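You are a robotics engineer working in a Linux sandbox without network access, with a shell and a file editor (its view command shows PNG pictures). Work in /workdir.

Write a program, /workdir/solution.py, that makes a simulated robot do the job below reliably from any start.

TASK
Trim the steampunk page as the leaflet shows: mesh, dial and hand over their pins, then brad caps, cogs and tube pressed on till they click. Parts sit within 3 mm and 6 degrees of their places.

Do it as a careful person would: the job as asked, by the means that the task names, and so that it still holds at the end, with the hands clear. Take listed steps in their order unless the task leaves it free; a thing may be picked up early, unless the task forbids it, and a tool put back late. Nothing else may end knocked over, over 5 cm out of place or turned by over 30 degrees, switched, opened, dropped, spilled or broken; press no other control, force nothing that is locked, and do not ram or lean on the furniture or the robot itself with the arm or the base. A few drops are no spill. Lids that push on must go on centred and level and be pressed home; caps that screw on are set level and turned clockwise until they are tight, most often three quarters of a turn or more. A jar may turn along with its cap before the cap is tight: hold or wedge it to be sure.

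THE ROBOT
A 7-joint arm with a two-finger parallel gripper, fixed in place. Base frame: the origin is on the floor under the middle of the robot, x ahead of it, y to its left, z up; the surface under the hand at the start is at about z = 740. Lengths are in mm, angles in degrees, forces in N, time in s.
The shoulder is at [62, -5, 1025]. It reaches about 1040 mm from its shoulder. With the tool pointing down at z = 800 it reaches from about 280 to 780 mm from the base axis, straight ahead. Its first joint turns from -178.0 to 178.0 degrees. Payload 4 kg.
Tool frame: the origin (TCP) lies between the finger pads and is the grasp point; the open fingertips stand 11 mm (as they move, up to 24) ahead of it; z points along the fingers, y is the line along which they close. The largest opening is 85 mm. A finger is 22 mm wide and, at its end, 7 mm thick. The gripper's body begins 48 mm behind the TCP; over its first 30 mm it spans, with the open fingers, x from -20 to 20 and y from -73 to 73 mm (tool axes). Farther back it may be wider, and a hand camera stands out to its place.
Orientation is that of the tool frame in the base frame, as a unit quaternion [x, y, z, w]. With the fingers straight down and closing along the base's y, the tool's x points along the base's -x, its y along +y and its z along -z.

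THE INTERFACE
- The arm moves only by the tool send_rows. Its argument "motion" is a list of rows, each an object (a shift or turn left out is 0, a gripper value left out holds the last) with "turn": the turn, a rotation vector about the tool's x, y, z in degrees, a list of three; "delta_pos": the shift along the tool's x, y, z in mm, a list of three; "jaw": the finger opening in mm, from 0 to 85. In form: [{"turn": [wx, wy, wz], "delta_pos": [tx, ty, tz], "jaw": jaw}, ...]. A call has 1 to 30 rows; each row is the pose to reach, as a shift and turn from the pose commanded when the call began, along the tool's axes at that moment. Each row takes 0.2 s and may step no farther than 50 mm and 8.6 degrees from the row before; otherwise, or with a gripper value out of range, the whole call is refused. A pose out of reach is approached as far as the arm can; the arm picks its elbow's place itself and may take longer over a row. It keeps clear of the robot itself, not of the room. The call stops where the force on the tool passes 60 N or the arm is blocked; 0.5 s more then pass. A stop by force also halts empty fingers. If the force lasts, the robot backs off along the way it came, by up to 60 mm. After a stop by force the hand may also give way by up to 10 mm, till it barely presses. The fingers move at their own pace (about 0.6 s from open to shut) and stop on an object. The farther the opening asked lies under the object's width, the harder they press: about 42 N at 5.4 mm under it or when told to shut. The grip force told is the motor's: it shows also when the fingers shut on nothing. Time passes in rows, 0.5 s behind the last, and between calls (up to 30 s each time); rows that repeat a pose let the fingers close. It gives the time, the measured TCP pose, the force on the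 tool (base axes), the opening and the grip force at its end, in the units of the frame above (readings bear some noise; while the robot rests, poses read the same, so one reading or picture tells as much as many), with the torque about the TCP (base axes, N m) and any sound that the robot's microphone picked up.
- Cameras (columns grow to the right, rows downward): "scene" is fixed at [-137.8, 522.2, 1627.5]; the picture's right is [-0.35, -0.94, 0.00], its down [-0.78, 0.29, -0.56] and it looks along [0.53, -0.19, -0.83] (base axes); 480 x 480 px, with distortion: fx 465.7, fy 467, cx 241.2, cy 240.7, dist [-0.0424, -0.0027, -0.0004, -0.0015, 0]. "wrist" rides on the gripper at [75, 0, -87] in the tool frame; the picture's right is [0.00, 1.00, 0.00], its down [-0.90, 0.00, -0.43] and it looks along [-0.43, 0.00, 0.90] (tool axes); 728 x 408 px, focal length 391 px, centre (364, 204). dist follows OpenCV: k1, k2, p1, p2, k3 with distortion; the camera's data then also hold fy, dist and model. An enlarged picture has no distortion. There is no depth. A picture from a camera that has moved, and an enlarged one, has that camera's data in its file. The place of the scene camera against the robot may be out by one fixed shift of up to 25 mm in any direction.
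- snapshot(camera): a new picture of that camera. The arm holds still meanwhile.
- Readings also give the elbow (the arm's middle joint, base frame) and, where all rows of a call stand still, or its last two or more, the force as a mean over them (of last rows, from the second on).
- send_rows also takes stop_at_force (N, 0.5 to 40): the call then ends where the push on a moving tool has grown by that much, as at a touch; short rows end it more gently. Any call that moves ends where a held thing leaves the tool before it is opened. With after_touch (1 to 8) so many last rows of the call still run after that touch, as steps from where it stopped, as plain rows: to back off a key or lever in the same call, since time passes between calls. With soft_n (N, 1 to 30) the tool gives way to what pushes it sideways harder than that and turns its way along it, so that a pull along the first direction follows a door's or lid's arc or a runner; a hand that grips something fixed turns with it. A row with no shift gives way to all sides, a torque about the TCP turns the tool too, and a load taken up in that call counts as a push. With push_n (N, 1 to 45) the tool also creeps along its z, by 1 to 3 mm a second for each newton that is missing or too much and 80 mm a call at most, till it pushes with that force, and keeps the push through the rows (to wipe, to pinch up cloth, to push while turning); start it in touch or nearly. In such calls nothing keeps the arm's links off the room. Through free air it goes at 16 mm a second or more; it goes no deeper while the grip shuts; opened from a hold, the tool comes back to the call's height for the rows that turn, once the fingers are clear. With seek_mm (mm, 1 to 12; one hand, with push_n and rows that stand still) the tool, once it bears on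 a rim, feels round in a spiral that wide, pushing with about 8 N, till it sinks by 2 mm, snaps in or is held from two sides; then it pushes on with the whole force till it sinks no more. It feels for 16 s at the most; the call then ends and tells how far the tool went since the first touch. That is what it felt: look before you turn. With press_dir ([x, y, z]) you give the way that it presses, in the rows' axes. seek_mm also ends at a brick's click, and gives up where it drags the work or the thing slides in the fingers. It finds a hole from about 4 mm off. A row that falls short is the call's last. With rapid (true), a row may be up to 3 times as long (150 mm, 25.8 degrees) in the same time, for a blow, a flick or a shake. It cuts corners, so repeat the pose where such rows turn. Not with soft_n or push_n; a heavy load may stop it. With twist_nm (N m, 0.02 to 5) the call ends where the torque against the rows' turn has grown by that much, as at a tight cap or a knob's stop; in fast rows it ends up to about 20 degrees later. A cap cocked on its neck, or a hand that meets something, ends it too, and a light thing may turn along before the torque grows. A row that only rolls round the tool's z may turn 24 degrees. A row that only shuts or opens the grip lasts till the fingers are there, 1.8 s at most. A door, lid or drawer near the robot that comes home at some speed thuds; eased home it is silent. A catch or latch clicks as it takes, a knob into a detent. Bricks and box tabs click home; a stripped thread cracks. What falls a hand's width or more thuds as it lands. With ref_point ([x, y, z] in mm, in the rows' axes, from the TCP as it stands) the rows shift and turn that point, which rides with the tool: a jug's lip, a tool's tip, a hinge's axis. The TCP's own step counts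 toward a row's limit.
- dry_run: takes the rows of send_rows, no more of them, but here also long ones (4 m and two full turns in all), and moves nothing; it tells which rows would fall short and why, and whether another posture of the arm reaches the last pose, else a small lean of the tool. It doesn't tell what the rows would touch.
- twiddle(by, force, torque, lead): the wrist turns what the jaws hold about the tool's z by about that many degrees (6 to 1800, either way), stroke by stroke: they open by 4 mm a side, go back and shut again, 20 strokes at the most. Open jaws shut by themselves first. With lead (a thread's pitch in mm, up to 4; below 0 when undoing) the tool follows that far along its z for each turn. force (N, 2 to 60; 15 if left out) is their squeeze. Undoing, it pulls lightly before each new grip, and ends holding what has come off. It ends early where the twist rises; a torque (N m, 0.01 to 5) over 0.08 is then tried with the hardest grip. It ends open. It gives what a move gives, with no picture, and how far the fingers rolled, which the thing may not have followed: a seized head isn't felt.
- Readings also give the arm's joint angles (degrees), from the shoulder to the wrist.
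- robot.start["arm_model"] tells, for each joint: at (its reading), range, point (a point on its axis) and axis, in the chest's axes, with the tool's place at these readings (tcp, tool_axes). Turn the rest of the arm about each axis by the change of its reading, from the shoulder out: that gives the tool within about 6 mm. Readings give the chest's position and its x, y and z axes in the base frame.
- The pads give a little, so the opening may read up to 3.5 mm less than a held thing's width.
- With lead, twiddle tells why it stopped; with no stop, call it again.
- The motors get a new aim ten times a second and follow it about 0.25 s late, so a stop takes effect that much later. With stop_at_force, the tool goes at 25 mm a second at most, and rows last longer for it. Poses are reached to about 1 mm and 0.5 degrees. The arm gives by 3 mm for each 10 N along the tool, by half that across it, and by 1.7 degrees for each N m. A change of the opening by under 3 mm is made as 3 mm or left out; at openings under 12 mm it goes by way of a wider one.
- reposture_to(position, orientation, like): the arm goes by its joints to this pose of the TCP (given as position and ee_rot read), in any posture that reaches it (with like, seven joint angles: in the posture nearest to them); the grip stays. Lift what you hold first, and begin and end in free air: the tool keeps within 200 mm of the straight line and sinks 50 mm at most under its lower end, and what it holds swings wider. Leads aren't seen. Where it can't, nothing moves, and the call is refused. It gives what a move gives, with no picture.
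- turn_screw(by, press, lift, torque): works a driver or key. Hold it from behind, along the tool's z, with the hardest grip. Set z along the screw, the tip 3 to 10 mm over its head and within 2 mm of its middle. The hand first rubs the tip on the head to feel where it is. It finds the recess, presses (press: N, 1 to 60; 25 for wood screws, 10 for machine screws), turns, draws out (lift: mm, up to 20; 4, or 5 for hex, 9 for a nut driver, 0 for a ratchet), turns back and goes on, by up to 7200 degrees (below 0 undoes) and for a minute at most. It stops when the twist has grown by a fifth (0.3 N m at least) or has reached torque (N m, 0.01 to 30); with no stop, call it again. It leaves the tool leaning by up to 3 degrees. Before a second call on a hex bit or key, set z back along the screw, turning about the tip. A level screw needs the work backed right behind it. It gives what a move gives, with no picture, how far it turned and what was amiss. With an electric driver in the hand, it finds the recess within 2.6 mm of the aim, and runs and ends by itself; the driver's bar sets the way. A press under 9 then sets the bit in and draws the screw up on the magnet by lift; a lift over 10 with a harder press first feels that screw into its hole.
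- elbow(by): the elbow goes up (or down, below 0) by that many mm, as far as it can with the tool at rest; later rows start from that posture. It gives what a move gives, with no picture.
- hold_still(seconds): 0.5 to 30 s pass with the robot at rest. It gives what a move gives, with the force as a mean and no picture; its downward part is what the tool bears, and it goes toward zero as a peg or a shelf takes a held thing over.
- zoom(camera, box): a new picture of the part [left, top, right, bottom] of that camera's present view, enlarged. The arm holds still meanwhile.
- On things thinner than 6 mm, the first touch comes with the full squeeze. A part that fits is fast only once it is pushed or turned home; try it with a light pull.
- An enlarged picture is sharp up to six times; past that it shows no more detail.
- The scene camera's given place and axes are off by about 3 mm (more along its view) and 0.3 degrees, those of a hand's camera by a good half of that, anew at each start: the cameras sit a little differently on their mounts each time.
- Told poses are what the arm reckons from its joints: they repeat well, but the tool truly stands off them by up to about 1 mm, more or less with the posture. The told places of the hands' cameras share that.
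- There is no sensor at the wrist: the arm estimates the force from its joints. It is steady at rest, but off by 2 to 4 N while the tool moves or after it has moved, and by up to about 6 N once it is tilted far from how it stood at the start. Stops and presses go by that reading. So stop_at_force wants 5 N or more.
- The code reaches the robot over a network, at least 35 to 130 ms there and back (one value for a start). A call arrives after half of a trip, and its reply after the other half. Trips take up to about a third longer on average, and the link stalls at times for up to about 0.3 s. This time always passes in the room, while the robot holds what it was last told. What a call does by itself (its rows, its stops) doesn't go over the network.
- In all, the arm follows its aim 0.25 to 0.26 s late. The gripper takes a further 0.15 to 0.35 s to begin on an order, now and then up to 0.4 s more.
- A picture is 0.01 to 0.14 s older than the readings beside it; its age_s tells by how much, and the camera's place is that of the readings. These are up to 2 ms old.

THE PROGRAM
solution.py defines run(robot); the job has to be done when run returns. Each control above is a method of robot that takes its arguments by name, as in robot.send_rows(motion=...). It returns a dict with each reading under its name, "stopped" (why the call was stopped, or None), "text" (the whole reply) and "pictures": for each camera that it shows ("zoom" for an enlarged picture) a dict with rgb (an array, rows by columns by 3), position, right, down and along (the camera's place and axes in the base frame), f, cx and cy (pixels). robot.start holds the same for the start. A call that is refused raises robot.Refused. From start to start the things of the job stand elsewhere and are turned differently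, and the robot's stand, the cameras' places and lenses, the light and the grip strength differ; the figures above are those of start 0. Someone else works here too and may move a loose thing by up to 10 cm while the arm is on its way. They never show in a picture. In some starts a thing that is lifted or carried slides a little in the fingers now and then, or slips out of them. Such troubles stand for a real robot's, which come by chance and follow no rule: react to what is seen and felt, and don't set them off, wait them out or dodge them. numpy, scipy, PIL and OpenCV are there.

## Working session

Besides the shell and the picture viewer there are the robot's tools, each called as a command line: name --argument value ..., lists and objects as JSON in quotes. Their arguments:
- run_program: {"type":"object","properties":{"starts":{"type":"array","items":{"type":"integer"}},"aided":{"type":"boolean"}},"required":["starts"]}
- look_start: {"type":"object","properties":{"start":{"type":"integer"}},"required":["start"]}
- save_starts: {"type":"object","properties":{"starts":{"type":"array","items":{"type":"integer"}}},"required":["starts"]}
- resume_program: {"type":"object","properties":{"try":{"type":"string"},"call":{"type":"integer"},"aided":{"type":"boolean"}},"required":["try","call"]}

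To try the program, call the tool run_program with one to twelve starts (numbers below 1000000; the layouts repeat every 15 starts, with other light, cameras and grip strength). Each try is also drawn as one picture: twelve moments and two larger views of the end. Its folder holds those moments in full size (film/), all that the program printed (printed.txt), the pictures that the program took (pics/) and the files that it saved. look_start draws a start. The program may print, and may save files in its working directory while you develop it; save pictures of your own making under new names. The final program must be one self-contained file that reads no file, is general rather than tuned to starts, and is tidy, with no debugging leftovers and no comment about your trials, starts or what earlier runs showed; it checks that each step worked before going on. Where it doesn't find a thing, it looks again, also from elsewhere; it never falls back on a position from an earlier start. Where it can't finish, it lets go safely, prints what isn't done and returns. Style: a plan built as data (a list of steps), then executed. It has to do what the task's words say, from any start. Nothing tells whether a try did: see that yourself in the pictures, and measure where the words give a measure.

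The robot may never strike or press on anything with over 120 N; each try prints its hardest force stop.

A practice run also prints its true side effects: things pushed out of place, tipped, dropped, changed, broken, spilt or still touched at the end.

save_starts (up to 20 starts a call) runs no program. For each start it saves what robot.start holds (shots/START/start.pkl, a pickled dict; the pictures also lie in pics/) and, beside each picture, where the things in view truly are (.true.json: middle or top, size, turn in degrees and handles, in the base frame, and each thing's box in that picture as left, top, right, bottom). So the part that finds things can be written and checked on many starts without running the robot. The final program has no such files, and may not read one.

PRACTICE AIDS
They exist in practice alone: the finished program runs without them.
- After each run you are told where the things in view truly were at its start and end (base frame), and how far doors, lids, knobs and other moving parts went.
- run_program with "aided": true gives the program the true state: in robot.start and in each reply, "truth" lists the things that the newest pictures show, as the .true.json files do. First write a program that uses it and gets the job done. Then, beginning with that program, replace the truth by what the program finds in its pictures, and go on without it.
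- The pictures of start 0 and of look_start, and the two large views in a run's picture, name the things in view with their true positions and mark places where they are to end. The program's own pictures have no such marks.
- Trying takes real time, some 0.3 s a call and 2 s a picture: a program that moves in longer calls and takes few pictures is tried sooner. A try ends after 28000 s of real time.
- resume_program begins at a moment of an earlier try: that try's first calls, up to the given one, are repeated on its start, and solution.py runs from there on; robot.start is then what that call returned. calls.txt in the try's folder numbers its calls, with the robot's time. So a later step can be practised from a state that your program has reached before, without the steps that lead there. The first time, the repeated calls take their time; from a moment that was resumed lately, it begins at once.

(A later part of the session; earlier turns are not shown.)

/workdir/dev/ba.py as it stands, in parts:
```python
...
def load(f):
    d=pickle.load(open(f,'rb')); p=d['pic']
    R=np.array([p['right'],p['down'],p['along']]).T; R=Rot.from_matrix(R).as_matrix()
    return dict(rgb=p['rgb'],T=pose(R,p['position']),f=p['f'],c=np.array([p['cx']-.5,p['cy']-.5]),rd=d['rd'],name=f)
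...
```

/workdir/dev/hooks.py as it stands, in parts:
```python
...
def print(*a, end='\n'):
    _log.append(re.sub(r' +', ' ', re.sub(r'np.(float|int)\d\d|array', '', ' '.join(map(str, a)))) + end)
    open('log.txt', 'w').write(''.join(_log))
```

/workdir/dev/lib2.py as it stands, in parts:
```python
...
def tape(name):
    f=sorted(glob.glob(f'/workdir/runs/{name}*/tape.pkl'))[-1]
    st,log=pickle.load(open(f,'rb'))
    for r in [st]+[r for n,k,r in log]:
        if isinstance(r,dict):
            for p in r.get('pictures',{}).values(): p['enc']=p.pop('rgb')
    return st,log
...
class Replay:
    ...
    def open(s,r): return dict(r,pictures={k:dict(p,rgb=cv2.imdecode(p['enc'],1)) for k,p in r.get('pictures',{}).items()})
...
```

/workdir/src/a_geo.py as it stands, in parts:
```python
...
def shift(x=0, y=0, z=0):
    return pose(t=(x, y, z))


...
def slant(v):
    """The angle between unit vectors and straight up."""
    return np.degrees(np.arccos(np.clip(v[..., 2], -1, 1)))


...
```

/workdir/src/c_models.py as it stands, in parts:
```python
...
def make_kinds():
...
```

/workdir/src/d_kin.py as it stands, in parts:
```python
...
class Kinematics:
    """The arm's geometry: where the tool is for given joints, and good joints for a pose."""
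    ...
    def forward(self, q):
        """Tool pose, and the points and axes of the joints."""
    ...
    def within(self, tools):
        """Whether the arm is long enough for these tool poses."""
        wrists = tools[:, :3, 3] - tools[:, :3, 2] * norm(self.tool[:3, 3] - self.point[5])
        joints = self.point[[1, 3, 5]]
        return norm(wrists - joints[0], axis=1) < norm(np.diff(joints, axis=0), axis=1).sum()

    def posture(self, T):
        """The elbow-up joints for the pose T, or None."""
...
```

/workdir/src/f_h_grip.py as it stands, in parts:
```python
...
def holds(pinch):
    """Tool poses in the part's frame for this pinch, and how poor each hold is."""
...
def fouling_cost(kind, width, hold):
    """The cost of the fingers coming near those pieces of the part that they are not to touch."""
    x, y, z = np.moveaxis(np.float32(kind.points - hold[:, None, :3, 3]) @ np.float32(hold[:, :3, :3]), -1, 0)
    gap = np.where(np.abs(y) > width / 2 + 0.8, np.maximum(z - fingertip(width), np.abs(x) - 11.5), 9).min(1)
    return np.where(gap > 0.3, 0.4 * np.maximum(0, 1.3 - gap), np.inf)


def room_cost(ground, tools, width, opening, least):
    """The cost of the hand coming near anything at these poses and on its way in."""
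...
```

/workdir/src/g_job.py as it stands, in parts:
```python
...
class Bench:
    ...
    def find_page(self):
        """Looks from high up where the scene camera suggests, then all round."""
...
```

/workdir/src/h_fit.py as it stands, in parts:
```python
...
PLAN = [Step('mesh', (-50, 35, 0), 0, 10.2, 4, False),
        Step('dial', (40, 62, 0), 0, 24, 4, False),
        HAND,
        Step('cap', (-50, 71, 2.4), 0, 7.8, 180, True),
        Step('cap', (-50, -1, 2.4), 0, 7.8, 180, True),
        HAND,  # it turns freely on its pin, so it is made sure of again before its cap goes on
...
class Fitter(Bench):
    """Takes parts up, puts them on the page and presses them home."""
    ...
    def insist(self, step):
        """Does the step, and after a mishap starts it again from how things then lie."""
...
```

```bash
cd /workdir; for s in 11 5; do echo "#### $s"; grep -v "^ *elbow\| push \| ! \|eased\|touch" runs/015_start$s/log.txt | cut -c1-170; done
```

```text
#### 11
calibrated [-1.33 0.15 -1.24 0.27 -0.08 -0.09] [460.12 74.79 753.1 ] [ 0.01 -0.06 -90.04] 0.18 [2039, 2248, 1770, 1845, 2149]
== mesh 31.4 4
 seen mesh 0.63 [-164. 67. -3.]
 seen dial 0.74 [292. 114. -0.]
 seen large cog 0.67 [-322. -26. 3.]
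 seen middle cog 0.54 [-282. -92. 3.]
 seen tube 0.54 [-284. 143. 3.]
 seen small cog 0.32 [-267. -158. -6.]
 seen hand 0.56 [-15. 159. -9.]
 seen cap 0.65 [116. 18. 2.]
 seen cap 0.58 [ 44. -159. -7.]
 seen cap 0.44 [ 125. -178. -7.]
 close mesh 0.83 [-165. 64.9 5.2] tilt 0
 grip cost 1.74 ((0.0), (0.0), (61), ([ 0. , 0. , -2.89]), (5.1), (-2.9))
 pre 0.81 [ 0. -0.2 -0. -0.1 0.1 -0. ]
 gripped [ 0.2 -0.1 0. -0.2 0.3 -0. ] 50.0 16.6 [1.4, -1.7, 1.8]
 gauge 0.77 [-0. 0.2 0.5] [-0.2 0.1 -0. ]
 page 0.87 [ 0.2 -0. 0. 0. 0. 0. ]
 down [-0.2 0.3 2.7] [1.6, 0.6, 1.6]
 check 0.86 [-0.2 0.1 -0.2] [0.1 0.1 0.1] [0.2 0.2 0.2] [0.73 0.86]
== dial 101.2 19
 close dial 0.93 [291.6 113.2 -0.1] tilt 0
 grip cost 0.89 ((0.0), (0.0), (66), ([ 0. , 0. , -2.22]), (1.5), (1.4))
 pre 0.88 [-0.1 0. -0.3 -0. 0. -0.1]
 gripped [ 0.1 0.1 0.3 0.2 -0.2 0.2] 54.8 24.6 [1.3, -0.2, 0.3]
 gauge 0.86 [-0.4 -0.1 -0. ] [ 0.3 -0. 0.1]
 page 0.76 [-0.2 0.3 -0.1 0. 0. -0. ]
 down [0. 0.3 0.5] [1.9, 1.1, 1.6]
 check 0.72 [-0.2 0.3 0.3] [ 0.1 -0.1 0.2] [ 0.4 0.4 -0.2] [0.68 0.72]
== hand 164.1 26
 close hand 0.72 [-14.8 159.3 -8.6] tilt 91
 grip cost 5.00 None
 grip cost 5.76 ((1.0), (45.0), (23.4), ([10. , -0. , -2.9]), (2.8), (4.6))
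 pre 0.82 [-0.2 -0.3 0.2 0.1 0.1 0.4]
 gripped [-0. -0.7 -0.2 -0. 0. 0.1] 12.0 27.5 [0.9, -0.6, 1.4]
 gauge 0.85 [ 0. -0.5 0.9] [ 0.2 -0.4 -0.3]
 close hand 0.92 [153.9 108.6 -0.5] tilt 1
 grip cost 0.94 ((1.0), (0.0), (23.4), ([ 0. , 0. , -2.2]), (0.9), (1.8))
 pre 0.93 [-0.2 0. -0. -0. 0. -0.1]
 gripped [-0.3 0.1 -0. 0.2 0. 0.1] 12.4 25.3 [1.6, 0.5, 0.8]
 gauge 0.84 [-1.3 -0.2 0.7] [-0.1 4.1 -0. ]
 page 0.91 [ 0. 0.3 -0.1 -0. 0. -0. ]
 down [-0.3 0.4 -0.4] [0.5, 0.3, 2.2]
 check 0.80 [ 0.2 -0.4 -0.1] [ 0.3 -2.4 0.2] [ 0.2 0.7 -0.3] [0.76]
== cap 255.2 36
 close cap 0.90 [116.1 17.1 2. ] tilt 0
 grip cost 0.65 ((0.0), (0.0), (24.6), ([ 3.5 , 0. , -3.59]), (1.2), (1.1))
 pre 0.82 [ 0. -0.1 -0. 0. -0. -0. ]
 gripped [ 0.2 -0.1 -0.2 -0.1 0. -0. ] 13.2 22.0 [1.9, -0.9, 1.3]
 gauge 0.75 [0. 0.2 0.2] [-0.5 -0.1 -0. ]
 page 0.91 [ 0.6 0.4 -0.1 -0. 0. 0.1]
 down [0.2 0.1 0.9] [0.9, 0.1, 4.6]
 check 0.73 [0.4 0.1 1.1] [-0.5 0. 0. ] [ 0.5 0.5 -0. ] [0.74]
== cap 308.3 39
 close cap 0.78 [ 43.6 -159.4 -6.8] tilt 1
 grip cost 1.20 ((9.0), (10.0), (24.6), ([ 3.5 , 0. , -2.19]), (1.5), (1.2))
 pre 0.88 [ 0.1 -0.2 -0.1 0.1 -0. -0. ]
 gripped [-0.3 -0.3 0.3 0.1 0.2 -0.2] 13.2 22.6 [2.7, -0.5, 1.1]
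 gauge 0.78 [-0.6 -0.6 0.6] [-0.2 0.1 0. ]
 page 0.84 [ 0.4 0.7 0.1 0. 0. -0. ]
 down [0.1 0.1 0.8] [2.0, -0.4, 4.5]
 check 0.79 [ 0.1 -0.3 0.8] [ 0.4 0.4 -0. ] [ 0.2 0.6 -0.3] [0.8]
== hand 373.0 42
 check 0.84 [-0. 0.2 -0.1] [-1.4 -0.8 0.7] [ 0.4 0.6 -0.2] [0.8]
== cap 379.0 43
 close cap 0.46 [ 125.7 -175.7 -6.6] tilt 87
 close cap 0.33 [ 125.5 -177.2 -7. ] tilt 0
 grip cost 3.87 ((57.0), (30.0), (24.6), ([-7. , 0. , -1.49]), (2.1), (2.0))
 pre 0.67 [ 0.1 0.2 0. -0. 0. 0. ]
 gripped [ 0.2 0.1 -0.4 -0.1 0.1 0.2] 13.6 23.3 [2.7, 0.9, 1.2]
 gauge 0.62 [ 0.6 -0.6 0.1] [-0.7 -0.1 0. ]
 page 0.66 [ 0.2 0.9 -0. 0. 0. 0. ]
 down [0.1 0.6 1.2] [0.7, -0.1, 5.7]
 check 0.84 [0.4 0. 1.6] [ 0.7 -0.4 -0. ] [ 0.2 0.6 -0.2] [0.84]
== large cog 463.4 47
 close large cog 0.77 [-323.1 -25.9 0.4] tilt 14
 grip cost 0.83 ((14.0), (0.0), (24.6), ([ 0. , 0. , -2.89]), (4.5), (6.2))
 pre 0.85 [ 0.3 0. -0.1 -0.2 -0. 0. ]
 gripped [-0.3 -0.8 0.2 -0.1 -0.1 0.1] 14.0 24.4 [1.9, 1.0, -0.1]
 gauge 0.79 [-1.6 -0.5 -0.1] [ 0.4 -0.1 0.2]
 page 0.80 [ 0.3 0.7 -0. -0. 0. 0. ]
 down [ 0.5 -0.2 1.1] [0.8, 0.2, 6.8]
 check 0.82 [ 0.2 -0.3 1.3] [-0.1 -0.1 0.1] [0.4 0.6 0.1] [0.59 0.81]
== middle cog 534.5 51
 close middle cog 0.86 [-281.5 -92. 3. ] tilt 0
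 grip cost 0.64 ((0.0), (0.0), (24.6), ([ 0. , 0. , -2.89]), (4.3), (6.2))
 pre 0.81 [ 0.2 -0.1 0.1 -0.1 -0. 0.1]
 gripped [ 0.7 0.4 1.1 0.2 0.2 -0. ] 13.6 24.8 [1.6, -0.5, 2.6]
 gauge 0.70 [0.9 0.2 0.2] [ 0.3 -0.1 -0.2]
 page 0.86 [ 0.4 0.5 -0.1 0. -0. -0. ]
 down [0.2 0.3 1.2] [0.7, -0.3, 6.9]
 check 0.83 [-0. 0.2 1.3] [-0.2 0.1 -0.1] [ 0.3 0.5 -0.1] [0.73 0.83]
== small cog 602.4 56
 close small cog 0.62 [-268.2 -156.6 -1.6] tilt 20
 grip cost 0.88 ((20.0), (0.0), (24.6), ([ 0. , 0. , -2.89]), (3.2), (6.2))
 pre 0.65 [-0.1 0.2 0. 0. -0.1 0.7]
 gripped [ 0.4 0. 0.3 -0.1 -0.2 0. ] 14.0 24.3 [0.7, -0.3, 1.1]
 gauge 0.49 [ 0.1 -0. 0.1] [ 0.1 -0.1 1.5]
 page 0.82 [ 0.3 0.6 -0.3 -0. -0. 0. ]
 down [-0.1 0.5 1.2] [1.7, -0.5, 4.6]
 check 0.68 [0.3 0.1 1.3] [0.2 0.2 0.2] [ 0.2 0.7 -0.2] [0.67]
== tube 679.4 59
 close tube 0.80 [-283.7 143.1 2.9] tilt 90
 grip cost 0.20 ((0.0), (0.0), (24), ([ 0. , 0. , -2.89]), (4.0), (8.3))
 pre 0.70 [-0.1 -0. -0. 0. -0. 0. ]
 gripped [-0.2 0. 0.5 -0.1 -0.1 0.1] 13.6 29.3 [1.0, -0.9, 1.7]
 gauge 0.84 [ 0. -0.5 -0.4] [-0. 0.3 0. ]
 page 0.82 [ 0.4 0.7 0. -0. -0. 0. ]
 down [ 0.5 -0.3 0.1] [1.4, -0.7, 2.0]
 check 0.77 [ 0.3 -0.2 0. ] [-0.2 -0.4 -0. ] [0.5 0.8 0.1] [0.71]
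== final 743.4 63
 check 0.82 [-0.2 0.2 -0.5] [-0.2 -0.1 0. ] [ 0.5 0.6 -0.2] [0.66 0.79]
 check 0.89 [-0.2 0.2 0.3] [-0.1 0.1 0. ] [ 0.3 0.4 -0.3] [0.85 0.89]
 check 0.88 [0.1 0.5 0.6] [2.5 0.6 0.1] [0.4 0.5 0. ] [0.74]
 check 0.71 [-0.2 -0. -0.2] [-1.1 0.7 -0. ] [0.4 0.7 0.1] [0.7]
 check 0.75 [-0. 0. -0.2] [-0.5 0.8 0. ] [ 0.5 0.4 -0.1] [0.74]
 check 0.78 [ 0. -0.1 0.3] [ 0.3 -0.9 0. ] [ 0.4 0.6 -0.3] [0.76]
 check 0.78 [ 0.1 -0.1 0.1] [-0.1 0.1 0.1] [ 0.2 0.6 -0.1] [0.55 0.78]
 check 0.81 [0.1 0. 0.2] [-0. 0.1 -0. ] [ 0.5 0.5 -0.1] [0.7 0.81]
 check 0.69 [ 0. -0. -0.] [-0.2 0. -0.1] [0.4 0.6 0.1] [0.69]
 check 0.72 [-0.2 -0. -0.3] [0. 0.6 0. ] [0.4 0.4 0.2] [0.69]
The page is trimmed.
#### 5
calibrated [-0.42 1.55 0.09 0.07 0. -0.05] [378.48 484.91 753.16] [ 0.06 -0. -45.11] 0.78 [2052, 2284, 1806, 1851, 2055]
== mesh 32.5 4
 seen mesh 0.60 [-165. 66. -3.]
 seen dial 0.68 [227. 97. -0.]
 seen large cog 0.62 [-272. -16. 3.]
 seen middle cog 0.40 [-192. -158. -6.]
 seen tube 0.62 [-300. 163. -6.]
 seen small cog 0.34 [-317. -138. -6.]
 seen hand 0.51 [177. 154. -9.]
 seen cap 0.61 [301. -87. 2.]
 seen cap 0.58 [161. -83. 2.]
 seen cap 0.57 [ 284. -124. 2.]
 close mesh 0.86 [-165.7 64.2 5.2] tilt 0
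 grip cost 1.79 ((0.0), (0.0), (61), ([ 0. , 0. , -2.89]), (5.1), (-2.9))
 pre 0.80 [-0.6 0.2 -0.1 0.4 0.1 -0. ]
 gripped [-0.2 -0.2 -0.4 0.1 -0.2 -0.1] 50.0 19.7 [-0.7, -0.8, 2.2]
 gauge 0.83 [ 0.1 -0.2 0.4] [-0.1 0.1 0.1]
 page 0.88 [-0.6 0.1 -0. 0. 0. 0. ]
 down [0.2 0.5 2.7] [0.2, -1.4, -0.5]
 check 0.69 [-0.1 0.1 -0.6] [0. 0.1 0. ] [-0.6 0.2 -0. ] [0.6 0.69]
== dial 107.7 19
 close dial 0.84 [226.8 96.5 0.4] tilt 0
 grip cost 0.81 ((0.0), (0.0), (66), ([ 0. , 0. , -2.92]), (1.2), (0.8))
 pre 0.90 [ 0.1 0.1 -0.2 0. 0.1 -0.1]
 gripped [ 0.3 -0.4 0.2 -0.2 -0. 0.1] 54.0 20.0 [-0.6, 1.0, -0.3]
 gauge 0.89 [ 0.5 -0.1 0.3] [ 0.1 0.1 -0.1]
 page 0.80 [-0.3 0.1 0.2 0. 0. 0. ]
 down [-0.3 0.7 0.1] [0.2, 0.7, -0.4]
 check 0.74 [-0.2 0.5 0.5] [-0.1 0. -0. ] [-0.3 0.2 0.3] [0.71 0.74]
== hand 164.5 26
 close hand 0.60 [175.4 154.4 -6.9] tilt 90
 grip cost 5.00 None
 grip cost 5.00 ((12.0), (44.0), (23.4), ([-10. , 0. , -2.2]), (2.3), (6.8))
TROUBLE out of reach
 close hand 0.64 [175.9 154.2 -8.6] tilt 91
 grip cost 5.00 None
 grip cost 9.00 None
 grip cost 9.00 None
TROUBLE there is no way to take it
 close hand 0.76 [175.9 153.9 -8.5] tilt 89
 grip cost 5.00 None
 grip cost 5.20 ((10.0), (44.0), (23.4), ([-10. , 0. , -2.2]), (1.4), (6.8))
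 pre 0.93 [-0.3 0.2 -0. 0. 0. -0.1]
 gripped [-0.1 0.4 -0.4 0.2 0. 0.1] 11.5 20.6 [-2.3, 0.0, 2.1]
 gauge 0.83 [-2.9 -0. 3.3] [ 0.7 0.4 -13.9]
 close hand 0.71 [213.9 36.9 0. ] tilt 0
 grip cost 0.89 ((0.0), (0.0), (23.4), ([ 0. , 0. , -2.9]), (1.0), (0.4))
 pre 0.90 [ 0.2 -0.5 -0.1 -0.1 0. -0. ]
 gripped [ 0.3 -0. -0.6 -0.3 0.1 -0.2] 12.0 23.8 [-1.4, 0.6, -0.3]
 gauge 0.87 [-0.6 0. 0.7] [ 0. -0.3 -0.1]
 page 0.93 [-0.7 -0.1 -0.1 -0. -0. 0.1]
 down [ 0.4 0.2 -0.4] [0.6, -0.7, 1.0]
 check 0.67 [0.4 0.2 1.2] [-1.9 0.4 -1.6] [-0.4 0.1 -0.1] [0.64]
== cap 262.7 46
 close cap 0.70 [301.3 -86.5 2. ] tilt 0
 grip cost 0.52 ((0.0), (0.0), (24.6), ([ 0. , 0. , -3.59]), (1.2), (1.8))
 pre 0.89 [-0.2 -0.2 -0. -0. 0. 0. ]
 gripped [-0.3 -0.2 0.3 0.2 -0.2 -0.1] 13.2 21.9 [-0.6, -0.2, -0.1]
 travel 10 0 [ 2.9 -0.5 0.6 0.2 0.1 -0.1] [ 11. 2. 32. 1. -29. 3. 14.] None
 gauge 0.92 [-0.3 0.1 0.5] [-0.4 0.3 0. ]
 page 0.83 [-0.1 0.3 -0.1 0. 0. 0.1]
 down [-1.2 -0.1 0.6] [-0.2, -0.1, 2.9]
 check 0.66 [-0.8 -0.4 1. ] [-3.7 1.9 -0. ] [-0.2 0.5 0.2] [0.65]
== cap 326.1 49
 close cap 0.71 [161.6 -83.8 2. ] tilt 0
 grip cost 0.52 ((0.0), (0.0), (24.6), ([ 0. , 0. , -3.59]), (1.2), (1.8))
 pre 0.87 [-0.4 -0.3 -0. 0. 0. -0. ]
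 gripped [-0.1 0.2 0.1 0. 0.2 -0.2] 13.7 23.6 [-0.2, 0.4, 2.2]
 gauge 0.87 [ 0.2 -0.2 0.3] [ 0.5 0.4 -0. ]
 page 0.83 [-0. 0.3 0. -0. -0. -0. ]
 down [0.4 0.2 0.7] [0.0, 0.3, 3.2]
 check 0.60 [0.2 0.5 1.2] [ 0.1 -0.4 -0. ] [ 0.1 0.1 -0.2] [0.59]
== hand 390.5 51
 travel 4 0 [-0.7 -0.5 1.9 0.1 0.3 -0.2] [ -6. 1. -10. -0. 8. 0. -5.] None
 check 0.67 [-0.9 0.6 0.7] [ 4.3 2.9 -2.4] [ 0.3 0.2 -0. ] [0.64]
== cap 396.4 52
 close cap 0.73 [ 284.8 -124.4 2. ] tilt 0
 grip cost 0.71 ((0.0), (0.0), (24.6), ([ 0. , 0. , -3.59]), (1.2), (0.0))
 pre 0.85 [-0.1 0.4 -0. 0. -0. 0. ]
 gripped [-0. 0.3 0. 0. -0.1 0. ] 13.7 23.8 [-0.4, -0.3, 2.2]
 gauge 0.87 [ 0.2 -0.2 0.2] [ 0.6 -0.3 -0. ]
 page 0.93 [ 0.2 -0.1 -0.1 -0. -0. -0. ]
 down [0. 0.2 1.1] [-0.2, 0.4, 3.0]
 check 0.71 [ 0.1 -0.4 1.6] [ 0.6 -1.1 -0. ] [-0.4 0. 0.2] [0.71]
== large cog 453.8 55
 close large cog 0.14 [-267.9 -26.6 3. ] tilt 0
 close large cog 0.15 [-283.9 -13.4 3. ] tilt 0
 seen large cog 0.54 [-236. -94. 3.]
 seen middle cog 0.40 [-192. -155. 3.]
 seen tube 0.62 [-301. 158. 3.]
 seen small cog 0.37 [-319. -138. -6.]
 close large cog 0.75 [-235.8 -93.7 3.7] tilt 0
 grip cost 0.72 ((0.0), (0.0), (24.6), ([ 0. , 0. , -2.89]), (4.9), (6.2))
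 pre 0.82 [ 0.3 0.1 -0.2 -0.2 -0. -0.1]
 gripped [ 0. -0.1 0. -0. -0.2 -0.1] 13.7 24.6 [-0.1, -0.1, 2.0]
 gauge 0.82 [-0.3 -0.1 0.5] [0.1 0.1 0.2]
 page 0.83 [ 0.2 0.6 0.1 -0. 0. -0. ]
 down [ 0.4 -0.3 1.2] [0.6, -1.1, 2.2]
 check 0.80 [0. 0.4 1.4] [-0.2 -0. 0.4] [0.4 0.5 0.1] [0.58 0.8 ]
== middle cog 557.2 66
 close middle cog 0.79 [-192. -156.1 -0.3] tilt 19
 grip cost 0.91 ((19.0), (0.0), (24.6), ([ 0. , 0. , -2.89]), (4.1), (6.2))
 pre 0.82 [-0. 0. 0.1 -0.1 -0.1 -0.1]
 gripped [ 0.2 -0.3 0.6 0.2 -0. 0.2] 14.1 24.5 [-0.7, -0.6, -0.9]
 gauge 0.72 [-0.3 -0.4 -0.1] [ 0.5 0.3 -0.2]
 page 0.82 [-0.2 0.4 0.2 0. -0. -0. ]
 down [0.3 0.1 1.2] [-0.8, -1.8, 4.9]
 check 0.83 [0.3 0.2 1.4] [ 0. -0.1 -2. ] [-0.2 0.5 0. ] [0.73 0.83]
== small cog 618.8 72
 close small cog 0.70 [-318.7 -137.3 -0.5] tilt 29
 grip cost 1.13 ((20.0), (10.0), (24.6), ([-0. , 0. , -1.49]), (4.0), (3.2))
 pre 0.65 [-0.3 0. -0. -0.1 -0.1 -0. ]
 gripped [-0.2 -0.1 -0.1 0. -0.1 0.1] 14.1 24.4 [-0.2, -0.7, 1.5]
 gauge 0.53 [-0.1 0.3 0.1] [-0.2 -0.1 0.8]
 page 0.86 [-0.1 0.3 -0.1 0. 0. 0. ]
 down [0.3 0.1 1.3] [-2.0, -1.3, 4.8]
 check 0.56 [0.4 0.3 0.6] [-0.8 2.8 -0. ] [-0.1 0.2 0.2] [0.53]
== tube 687.6 74
 travel 12 0 [-2.1 -1.8 1.8 -0.1 -0.4 -0.3] [ 0. 0. 0. -0. -0. 0. 0.] None
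 reposture [-0.2 0.5 -0.1 0.2 0.2 -0.1] [-0. -0. 0. 1. -0. -1. 0.]
 close tube 0.73 [-300.9 162.7 -6.5] tilt 90
 grip cost 1.55 ((30.0), (0.0), (69), ([-3.5 , 0. , -1.48]), (1.3), (9.7))
 pre 0.79 [ 0.1 -0.5 0.1 -0. 0.1 -0. ]
 gripped [-0.4 -0.3 0.4 0. -0.1 0.1] 58.0 23.3 [-1.1, -2.6, 2.1]
 gauge 0.73 [ 0.8 -0.4 -0.3] [ 1.1 0.1 22. ]
 page 0.73 [-0. 0.6 0. 0. 0. -0. ]
 down [-0.1 0.7 0.3] [-1.5, -3.1, 3.4]
 check 0.77 [-0.2 0.2 -0.5] [-0.4 -0.3 0. ] [ 0.1 0.4 -0.1] [0.71]
== final 751.7 78
 check 0.83 [ 0.2 0.5 -0.3] [-0.3 0. -0.1] [-0.5 -0.1 0.2] [0.67 0.79]
 check 0.61 [-0.7 0.9 0.6] [ 0.6 -0. 0.1] [-0.1 0.4 0.2] [0.57 0.61]
 check 0.84 [-0.5 -0.1 0.7] [-3.4 1.1 -0.9] [-0.5 0.3 0.2] [0.7]
 check 0.72 [-0.1 0.1 -0. ] [ 0.3 2.3 -0. ] [-0.7 -0.1 0. ] [0.72]
 check 0.66 [ 0.1 -0.1 0.1] [-0.3 0.4 -0. ] [-0.4 0.3 -0.1] [0.63]
 check 0.80 [-0.1 0.1 0.6] [0.4 0.1 0. ] [-0.3 0.4 0.1] [0.8]
 check 0.75 [-0. 0.1 0.3] [ 0.3 -0.1 0.4] [-0. 0.5 0.3] [0.54 0.75]
 check 0.76 [-0. 0.2 0.3] [ 0.1 -0.1 -1.8] [-0.1 0.6 0.1] [0.67 0.76]
 check 0.56 [-0.2 0.3 0. ] [ 0. -1.3 0.3] [0.2 0.4 0.3] [0.58]
 check 0.78 [-0.1 0.1 0.3] [-0.1 -0.1 -0. ] [ 0.2 0.2 -0.2] [0.77]
The page is trimmed.
```

View /workdir/runs/015_start11/film.png

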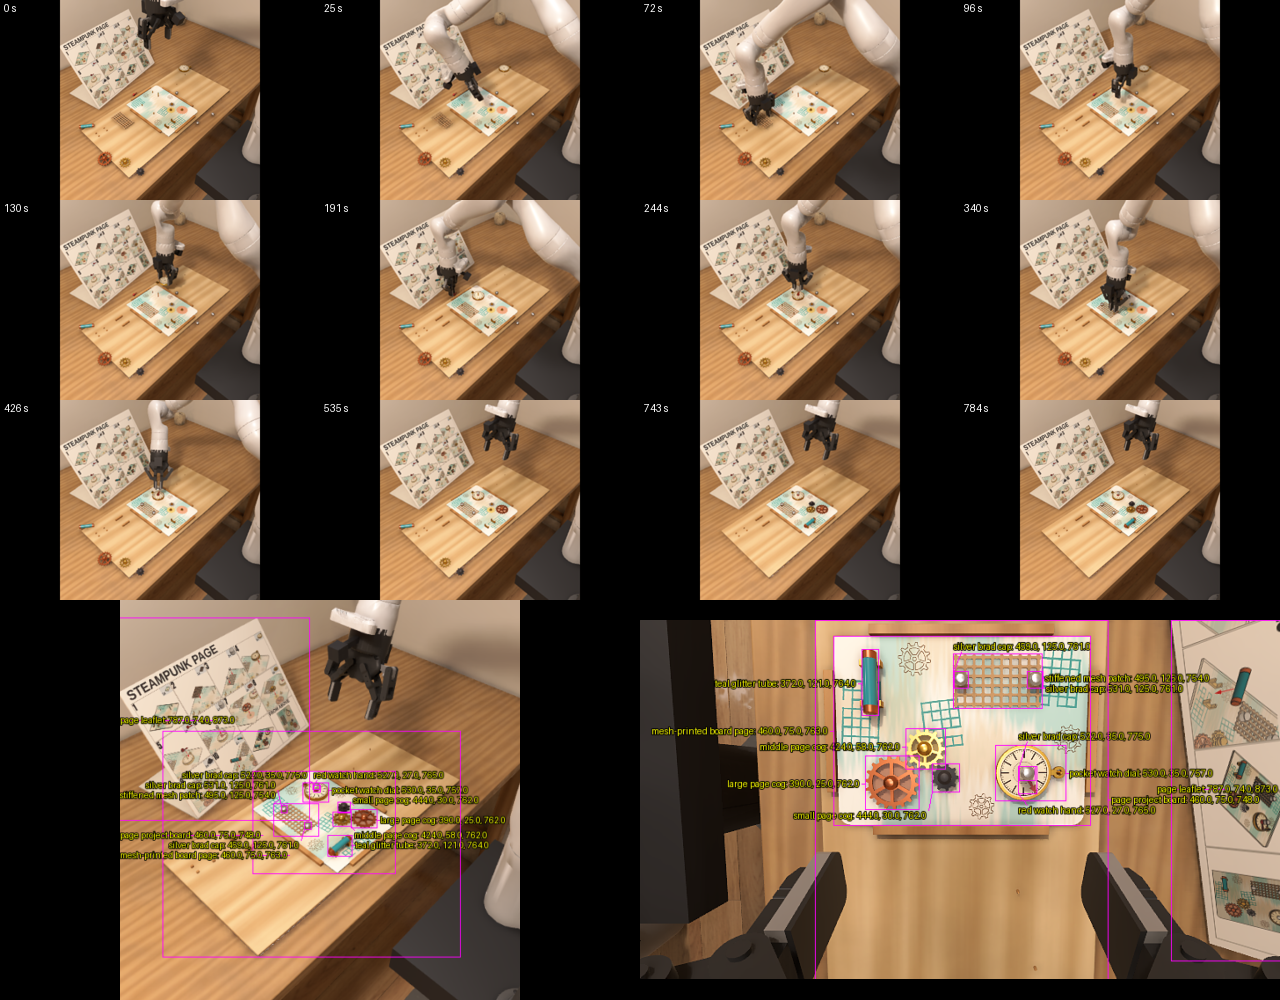

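```bash
cd /workdir && cat dev/lib2.py dev/u7.py dev/hooks.py dev/main.py; ls dev
```

```text
import glob,sys,os,json,pickle,time
exec(''.join(open(f).read() for f in sorted(glob.glob('/workdir/src/*.py'))))
np.set_printoptions(suppress=True,precision=2,linewidth=190)
_s=open('/workdir/dev/lib.py').read()
exec(_s[_s.index('def loadv'):])
def mkview(d):
    v=View.__new__(View); v.__dict__.update(d); v.blurs={}; return v
def truth(s):
    d=json.load(open(f'/workdir/shots/{s}/pics/000_scene.true.json'))
    return d if isinstance(d,list) else d['things'] if 'things' in d else d[list(d)[0]]
def truepage(L):
    m=[t for t in L if 'patch' in t['name']][0]
    return pose(turn('z', m['yaw']), m['centre']) @ shift(165, -65, 753 - m['centre'][2])
class Fake:
    class Refused(Exception): pass
    def __init__(s,n):
        s.start=pickle.load(open(f'/workdir/shots/{n}/start.pkl','rb')); s.k=Kinematics(s.start); s.q=s.k.q0.copy(); s.T=s.k.tool.copy(); s.w=85; s.t=0
    def rep(s): return dict(stopped=None,text='',t=s.t,position=s.T[:3,3].copy(),ee_rot=Rot.from_matrix(s.T[:3,:3]).as_quat(),gripper_width=s.w,**{'joint angles':np.degrees(s.q)})
    def send_rows(s,motion,**kw):
        T0=s.T; prev=np.eye(4); assert len(motion)<=30
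        for r in motion:
            N=nudge(np.r_[r['delta_pos'],r['turn']]); x=offset(prev,N); prev=N
            assert norm(x[:3])<=50 and norm(x[3:])<=8.6,x
            q=s.k.solve(T0@N,s.q,margin=0,tidy=.3); s.w=r.get('jaw',s.w); s.t+=.2
            if q is None: print('   SHORT'); break
            s.q,s.T=q,T0@N
        return s.rep()
    def reposture_to(s,position,orientation,like):
        s.q=np.radians(like); s.T=pose(Rot.from_quat(orientation).as_matrix(),position); return s.rep()
    def snapshot(s,camera): return dict(pictures=s.start['pictures'])
    def zoom(s,camera,box): return dict(pictures=dict(zoom=s.start['pictures'][camera]))
def dataset():
    out={}
    for f in sorted(glob.glob('/workdir/runs/00[89]_start*/data.pkl')):
        d=pickle.load(open(f,'rb')); n=int(f.split('start')[1].split('/')[0])
        d['cal']=[mkview(v) for v in d['cal']]; d['survey']=[mkview(v) for v in d['survey']]
        d['close']=[(a,t,[mkview(v) for v in vs]) for a,t,vs in d['close']]
        out[n]=d
    return out
def ortho(v,page,x0,x1,y0,y1,res=1.,z=-4):
    X,Y=np.meshgrid(np.arange(x0,x1,res),np.arange(y1,y0,-res))
    uv=v.project(apply(page,np.stack([X,Y,X*0+z],-1)))
    return v.sample(uv,.5),v.shows(uv)
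NAMES={'patch':'mesh','dial':'dial','watch hand':'hand','brad':'cap','large':'large cog','middle':'middle cog','small':'small cog','tube':'tube'}
def kname(n):
    for k,v in NAMES.items():
        if k in n: return v
def nearest_truth(a,t,vs):
    c=[x for x in t if kname(x['name'])==kname(a)]
    if not c: return None
    return min(c,key=lambda x:norm(vs[0].project(np.array(x['centre']))-vs[0].size/2))
def tape(name):
    f=sorted(glob.glob(f'/workdir/runs/{name}*/tape.pkl'))[-1]
    st,log=pickle.load(open(f,'rb'))
    for r in [st]+[r for n,k,r in log]:
        if isinstance(r,dict):
            for p in r.get('pictures',{}).values(): p['enc']=p.pop('rgb')
    return st,log
def img(r):
    p=list(r['pictures'].values())[-1]; return cv2.imdecode(p['enc'],1)
def pic(r):
    p=list(r['pictures'].values())[-1]; return dict(p,rgb=img(r))
def extra(r): return [l for l in r['text'].splitlines() if not l.startswith(('t:','position','chest','elbow','joint','ee_rot','wrist_t','contact_f','gripper_w','grasp_f','mean force','picture'))]
class Replay:
    class Refused(Exception): pass
    class End(Exception): pass
    def __init__(s,name,until=10**9):
        st,s.log=tape(name); s.i=0; s.until=until; s.start=s.open(st)
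    def open(s,r): return dict(r,pictures={k:dict(p,rgb=cv2.imdecode(p['enc'],1)) for k,p in r.get('pictures',{}).items()})
    def __getattr__(s,name):
        def call(**kw):
            if s.i>=min(s.until,len(s.log)): raise s.End()
            n,k,r=s.log[s.i]; s.i+=1
            assert n==name,(s.i,n,name)
            if isinstance(r,str): raise s.Refused(r)
            return s.open(r)
        return call
exec(open('/workdir/dev/lib2.py').read())
import re
K=make_kinds(); k=K['mesh']
def setup(name):
    st,log=tape(name); L=open(glob.glob(f'/workdir/runs/{name}*/log.txt')[0]).read()
    a=[np.array(x.split(),float) for x in re.findall(r'\[([^\]]*)\]',L[L.index('calibrated'):])[:3]]
    mount=nudge(a[0]); page=pose(Rot.from_euler('xyz',a[2],degrees=True).as_matrix(),a[1])
    v=View(pic([r for n,kw,r in log if n=='snapshot'][3]),mount)
    bare=apply(page,[(x,y,BOARD) for x in np.r_[-300:-110:10,120:310:10] for y in range(-140,141,10)]); uv=v.project(bare); wood=np.median(v.sample(uv)[v.shows(uv)],0)
    def view(i):
        v=View(pic(log[i][2]),mount,wood); r=[r for n,kw,r in log[:i] if 'position' in r][-1]
        v.tool,v.gap=pose(Rot.from_quat(r['ee_rot']).as_matrix(),r['position']),r['gripper_width']
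        for low,high in finger_boxes(v.gap): v.hide(apply(v.tool,skin(np.subtract(low,1),np.add(high,1),100)))
        return v
    return log,page,view
if __name__=='__main__':
  out=[]
  for name in ('013_start0','014_start11','014_start5','014_start13'):
    log,page,view=setup(name)
    z=[i for i,(n,kw,r) in enumerate(log) if n=='zoom']
    g=[i for i in z if 45<view(i).gap<55][0]; v=view(g); t=[t for t in log[g][2]['truth'] if 'patch' in t['name']][0]
    T=pose(turn('z',t['yaw']),np.array(t['centre'])-(0,0,1.2)); T=fit(k.shape,[v],T,1.6)
    print(name,g,'gauge twins',np.round([merit(k.shape,[v],T@S) for S in k.twins],2))
    for d in (-11,-7,-4,0,4,7,11):
        s,U=locate_held(k,v,T@shift(y=d)); print('  ',d,'%.2f'%s,offset(T,U).round(1))
    vs=[view(i) for i in z if i>g][:2]; seat=page@shift(-50,35,0)
    s,U=locate_seated(k,vs,seat); print(' seated',s,offset(seat,U),np.round([merit(k.shape,vs,U@S) for S in k.twins],2))
    vs=[view(i) for i in z if i<g][-3:-1]; U=fit(k.shape,vs,page@shift(-165,65,4)); print(' rails',np.round([merit(k.shape,vs,U@S) for S in k.twins],2))
    out.append(overlay(v,[(k.shape,T)],1))
  mont(out,2,'mg.png')


import pickle, time, traceback
np.set_printoptions(suppress=True, precision=2, linewidth=200)
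class Tape:
    def __init__(s, robot):
        s.robot, s.start, s.Refused, s.log = robot, robot.start, robot.Refused, []
        s.truth = {}
        s.see(robot.start)
    def see(s, r):
        if r.get('truth'): s.last_truth = r['truth']
    def __getattr__(s, name):
        def call(**kw):
            try:
                r = getattr(s.robot, name)(**kw)
            except s.Refused as e:
                s.log.append((name, kw, 'refused: %s' % e)); print('REFUSED', name, e); raise
            s.log.append((name, kw, r)); s.see(r)
            return r
        return call
    def save(s):
        def pack(r):
            if isinstance(r, dict) and r.get('pictures'):
                r = dict(r, pictures={k: dict(p, rgb=cv2.imencode('.png', p['rgb'])[1]) for k, p in r['pictures'].items()})
            return r
        pickle.dump((pack(s.start), [(n, k, pack(r)) for n, k, r in s.log]), open('tape.pkl', 'wb'))
import builtins
_log = []
import re
def print(*a, end='\n'):
    _log.append(re.sub(r' +', ' ', re.sub(r'np.(float|int)\d\d|array', '', ' '.join(map(str, a)))) + end)
    open('log.txt', 'w').write(''.join(_log))
_run = run
def run(robot):
    robot = Tape(robot)
    try:
        _run(robot)
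    except Exception:
        traceback.print_exc(); print(traceback.format_exc())
    robot.save()
arm0.py
ba.py
base.py
cal.pkl
collect.py
exp1.py
gauge0.pkl
head.py
hooks.py
kin.py
lib.py
lib2.py
main.py
models.py
mont.py
page3.pkl
res_0.pkl
res_1.pkl
res_cap_hand_tube.pkl
res_mesh_dial_large_middle_small.pkl
t1.py
t10.py
t11.py
t12.py
t13.py
t14.py
t15.py
t2.py
t3.py
t4.py
t5.py
t6.py
t7.py
t8.py
t9.py
things.pkl
tr.py
u1.py
u2.py
u3.py
u4.py
u5.py
u6.py
u7.py
vis.py
```

```bash
cd /workdir && cat > dev/v1.py <<'EOF'
exec(open('/workdir/dev/lib2.py').read())
import copy
R=Replay('015_start5')
F=Fitter(R)
saved=[]
_cg=choose_grip
def choose_grip(thing,seats,ground,kin,limit):
    g=_cg(thing,seats,ground,kin,limit)
    if thing.kind.name=='hand': saved.append((thing.T.copy(),seats,ground,limit,g))
    if len(saved)>=7:
        pickle.dump((saved,F.page,F.leaflet,[(t.kind.name,t.T) for t in F.things]),open('/workdir/dev/v1.pkl','wb')); sys.exit()
    return g
F.find_page()
for step in PLAN: F.insist(step)
EOF
OMP_NUM_THREADS=1 python dev/v1.py 2>&1 | tail -22
```

```text
   check 0.69 [-0.1  0.1 -0.6] [0.  0.1 0. ] [-0.6  0.2 -0. ] [0.6  0.69]
  close dial 0.84 [226.8  96.5   0.4] tilt 0
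   grip cost 0.81 (np.float64(0.0), np.float64(0.0), np.int64(66), array([ 0.  ,  0.  , -2.92]), np.float32(1.2), np.float32(0.8))
   pre 0.90 [ 0.1  0.1 -0.2  0.   0.1 -0.1]
   gripped [ 0.3 -0.4  0.2 -0.2 -0.   0.1] 54.0 20.0 [-0.6, 1.0, -0.3]
      elbow [  67.   59.   38.   60.  -34.   71. -128.] [207.0, 333.1, 1235.9] [-0.  -0.   0.3 -0.1  0.   0.2] [  62.   57.   25.   59.  -23.   68. -134.] [231.2, 311.9, 1249.9]
   gauge 0.89 [ 0.5 -0.1  0.3] [ 0.1  0.1 -0.1]
   page 0.80 [-0.3  0.1  0.2  0.   0.   0. ]
   down [-0.3  0.7  0.1] [0.2, 0.7, -0.4]
   check 0.74 [-0.2  0.5  0.5] [-0.1  0.  -0. ] [-0.3  0.2  0.3] [0.71 0.74]
  close hand 0.60 [175.4 154.4  -6.9] tilt 90
   grip cost 5.00 None
   grip cost 5.00 (np.float64(12.0), np.float64(44.0), np.float64(23.4), array([-10. ,   0. ,  -2.2]), np.float32(2.3), np.float32(6.8))
TROUBLE out of reach
  close hand 0.64 [175.9 154.2  -8.6] tilt 91
   grip cost 5.00 None
   grip cost 9.00 None
   grip cost 9.00 None
TROUBLE there is no way to take it
  close hand 0.76 [175.9 153.9  -8.5] tilt 89
   grip cost 5.00 None
   grip cost 5.20 (np.float64(10.0), np.float64(44.0), np.float64(23.4), array([-10. ,   0. ,  -2.2]), np.float32(1.4), np.float32(6.8))
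```

```bash
cd /workdir && cat > dev/v2.py <<'EOF'
exec(open('/workdir/dev/lib2.py').read())
saved,page,leaflet,things=pickle.load(open('/workdir/dev/v1.pkl','rb'))
st,log=tape('015_start5'); kin=Kinematics(st); K=make_kinds(); k=K['hand']
print(leaflet)
for T,seats,ground,limit,g in [saved[1],saved[3],saved[6]]:
    P=inv(page)@T; print('axis',P[:3,2],'arrow',P[:3,0],P[:3,3])
    for pinch in k.pinches:
        hold,cost=holds(pinch); tools=T@hold
        lean=slant(-tools[:,:3,2]); ok=lean<62; n=[ok.sum()]
        ok&=kin.within(tools); n.append(ok.sum())
        idx=np.flatnonzero(ok); idx=idx[np.isfinite(fouling_cost(k,pinch.width,hold[idx]))]; n.append(len(idx))
        r=np.min([room_cost(ground,tools[idx],pinch.width,pinch.width+o,0.3) for o in (11,6)],0); idx=idx[np.isfinite(r)]; n.append(len(idx))
        rr=[(kin.posture(t) is not None, kin.posture(shift(z=55)@t) is not None) for t in tools[idx]]
        print('  ',pinch.width,n,np.sum(rr,0) if rr else None, sorted(set(lean[idx].round())))
EOF
OMP_NUM_THREADS=1 python dev/v2.py 2>&1 | tail -22
```

```text
[array([-138.87,  167.04]), array([279.17, 290.87])]
axis [-0.11  0.99 -0.  ] arrow [ 0.98  0.11 -0.14] [167.08 149.47  -5.61]
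   12.4 [np.int64(22784), np.int64(11084), 1722, 50] [32 26] [np.float64(2.0), np.float64(12.0), np.float64(15.0), np.float64(22.0), np.float64(23.0), np.float64(32.0)]
   8 [np.int64(2912), np.int64(1568), 1568, 2] [2 0] [np.float64(2.0)]
axis [-0.11  0.99 -0.01] arrow [ 0.99  0.11 -0.13] [167.57 149.25  -7.42]
   12.4 [np.int64(22240), np.int64(11178), 1654, 12] [2 0] [np.float64(3.0), np.float64(13.0)]
   8 [np.int64(2688), np.int64(1560), 1560, 0] None []
axis [-0.1   1.    0.02] arrow [ 0.98  0.1  -0.17] [167.54 149.05  -7.04]
   12.4 [np.int64(23116), np.int64(11062), 1946, 30] [30 16] [np.float64(1.0), np.float64(10.0), np.float64(15.0), np.float64(23.0), np.float64(33.0)]
   8 [np.int64(2912), np.int64(1592), 1592, 0] None []
```

```bash
cd /workdir && cat > dev/v3.py <<'EOF'
exec(open('/workdir/dev/lib2.py').read())
st,log=tape('015_start5'); kin=Kinematics(st)
print(np.degrees(kin.limit).T); print(kin.point); print(kin.axis); print(np.degrees(kin.q0)); print(kin.tool)
for e in (-10,-5,0,4,8,12,16,20,25,30):
    q=np.radians([0,40,0,e,0,60,0]); T,p,a=kin.forward(q); print(e,norm(p[5]-p[1]).round(1), norm(T[:3,3]-T[:3,2]*norm(kin.tool[:3,3]-kin.point[5])-p[1]).round(1))
j=kin.point[[1,3,5]]; print(norm(np.diff(j,axis=0),axis=1))
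qs=np.array([r['joint angles'] for n,k,r in log if isinstance(r,dict) and 'joint angles' in r]); print(qs.min(0),qs.max(0))
EOF
OMP_NUM_THREADS=1 python dev/v3.py 2>&1 | tail -42
```

```text
[[-175. -126. -175.    2. -175. -117. -175.]
 [ 175.  126.  175.  145.  175.  117.  175.]]
[[  60.     0.   896.5]
 [  65.2   -1.3 1024.9]
 [  87.5   61.  1224.7]
 [  97.4  126.2 1424.6]
 [ 132.9  329.4 1394.2]
 [ 153.9  432.  1378.7]
 [ 153.7  432.2 1211.3]]
[[ 0.    0.    1.  ]
 [-0.97  0.24  0.  ]
 [-0.08 -0.3  -0.95]
 [-0.98  0.2   0.01]
 [-0.2  -0.97  0.15]
 [-0.98  0.2   0.  ]
 [ 0.   -0.    1.  ]]
[ 75.85  18.25  -2.47  80.17   0.74  81.55 101.62]
[[  -1.     0.     0.   153.6]
 [   0.     1.     0.   432.4]
 [   0.     0.    -1.  1069.1]
 [   0.     0.     0.     1. ]]
-10 732.3 732.5
-5 734.4 734.6
0 735.1 735.3
4 734.6 734.8
8 733.3 733.5
12 731.1 731.3
16 728.1 728.3
20 724.1 724.3
25 718.0 718.2
30 710.6 710.8
[420.78 314.34]
[  -5.9   18.1  -58.6   18.7  -43.3   18.2 -148. ] [102.4  76.3  52.4 110.   27.2 108.9 171. ]
```

```bash
cd /workdir && cat dev/t15.py; echo ------; cat dev/t13.py; echo -----; cat dev/t14.py; ls runs
```

```text
exec(open('/workdir/dev/lib2.py').read())
K=make_kinds()
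SE={'mesh':((-50,35,0),0),'dial':((40,62,0),0),'hand':((40,62,8),30),'cap':((-50,71,2.4),0),'large cog':((50,-70,2),0),'middle cog':((16.4,-36.4,2),0),'small cog':((44.7,-16.6,2),0),'tube':((-46,-88,9),0)}
if not os.path.exists('dev/things.pkl'):
    D=dataset(); res={**pickle.load(open('dev/res_0.pkl','rb')),**pickle.load(open('dev/res_1.pkl','rb'))}; out={}
    for n,d in D.items():
        out[n]=(d['page'],[(kname(a),res[n,i]) for i,(a,t,vs) in enumerate(d['close']) if (n,i) in res])
    pickle.dump(out,open('dev/things.pkl','wb'))
TH=pickle.load(open('dev/things.pkl','rb'))
for n in list(TH)[int(sys.argv[1])::2]:
    page,L=TH[n]; things=[Thing(K[k],T) for k,T in L]; kin=Fake(n%15).k; print('==',n)
    for t in things:
        if sys.argv[2:] and t.kind.name.split()[0] not in sys.argv[2:]: continue
        g=Ground(page,[(-330,240),(330,240)],[u for u in things if u is not t]); p,y=SE[t.kind.name]
        seat=page@pose(turn('z',y)@t.kind.rest,p); t0=time.time(); print('%-10s'%t.kind.name,end='')
        choose_grip(t,[(seat@S,0,2.5) for S in t.kind.same],g,kin); print('\033[F',end='') if 0 else None
        print('      %.1fs'%(time.time()-t0),flush=True)
------
exec(open('/workdir/dev/lib2.py').read())
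D=dataset(); K=make_kinds(); rng=np.random.default_rng(int(sys.argv[2]) if sys.argv[2:] else 1)
def wood(d):
    P=apply(d['page'],np.c_[np.random.uniform(110,300,800)*np.random.choice([-1,1],800),np.random.uniform(-140,140,800),np.full(800,-4)])
    return np.median(np.vstack([v.sample(uv)[v.shows(uv)] for v in d['survey'] for uv in [v.project(P)]]),0)
res={}
for n in list(D)[int(sys.argv[1])::2]:
    d=D[n]; w=wood(d); g=Ground(d['page'],[(-330,240),(330,240)])
    for i,(a,t,vs) in enumerate(d['close']):
        for v in vs: v.wood=w
        k=K[kname(a)]
        tr=nearest_truth(a,t,vs)
        if tr is None: continue
        c=np.array(tr['centre'])+rng.uniform(-4,4,3); t0=time.time()
        m,T=locate(k,vs,c,g); res[n,i]=T
        e=apply(T,k.shape.middle)-tr['centre']; tilt=slant(T[:3,2]) if k.name!='tube' else abs(90-slant(T[:3,2]))
        dy=(bearing(T[:3,2 if k.name=='tube' else 0])-tr['yaw']+180)%360-180
        per=180 if k.name=='tube' else k.period
        dy=(dy+per/2)%per-per/2 if per else 0
        print('%-10s %2d m %.2f tilt %3.0f/%3.0f'%(k.name,n,m,tilt,tr['tilt']),e.round(1),'%4.0f'%dy,'misfit %.1f'%g.misfit(k,T),'%.1fs'%(time.time()-t0),flush=True); [v.blurs.clear() for v in vs]
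pickle.dump(res,open('dev/res_%s.pkl'%sys.argv[1],'wb'))
-----
exec(open('/workdir/dev/lib2.py').read())
P=page_shape()
for f in sorted(glob.glob('/workdir/shots/*/start.pkl'),key=lambda f:int(f.split('/')[3])):
    n=int(f.split('/')[3]); st=pickle.load(open(f,'rb'))
    try: TP=truepage(truth(n))
    except Exception: TP=truepage(truth(n%15))
    t0=time.time(); fs=spot_page(View(st['pictures']['scene']))
    e=lambda T:(lambda x:'(%.0f %.0f %.0f)'%(x[0],x[1],(bearing((inv(TP)@T)[:3,0])+90)%180-90))(offset(TP,T))
    sc,T=locate_page(P,View(st['pictures']['wrist']))
    print(n,TP[:2,3].round(),round(norm(TP[:2,3])),'yaw-bearing',round(bearing(TP[:3,1])-bearing(TP[:3,3])),[e(T) for T in fs],'wrist %.2f'%sc,None if T is None else offset(TP,T).round(1),'%.1f'%(time.time()-t0))
002_start1
003_start10
004_start10
005_start3
007_start11
008_start11
008_start14
008_start5
008_start9
009_start15
009_start16
009_start17
009_start18
009_start19
009_start21
009_start22
009_start23
009_start25
009_start27
009_start28
010_start0
011_start0
012_start0
013_start0
013_start1
013_start2
014_start1
014_start11
014_start13
014_start5
015_start11
015_start5
```

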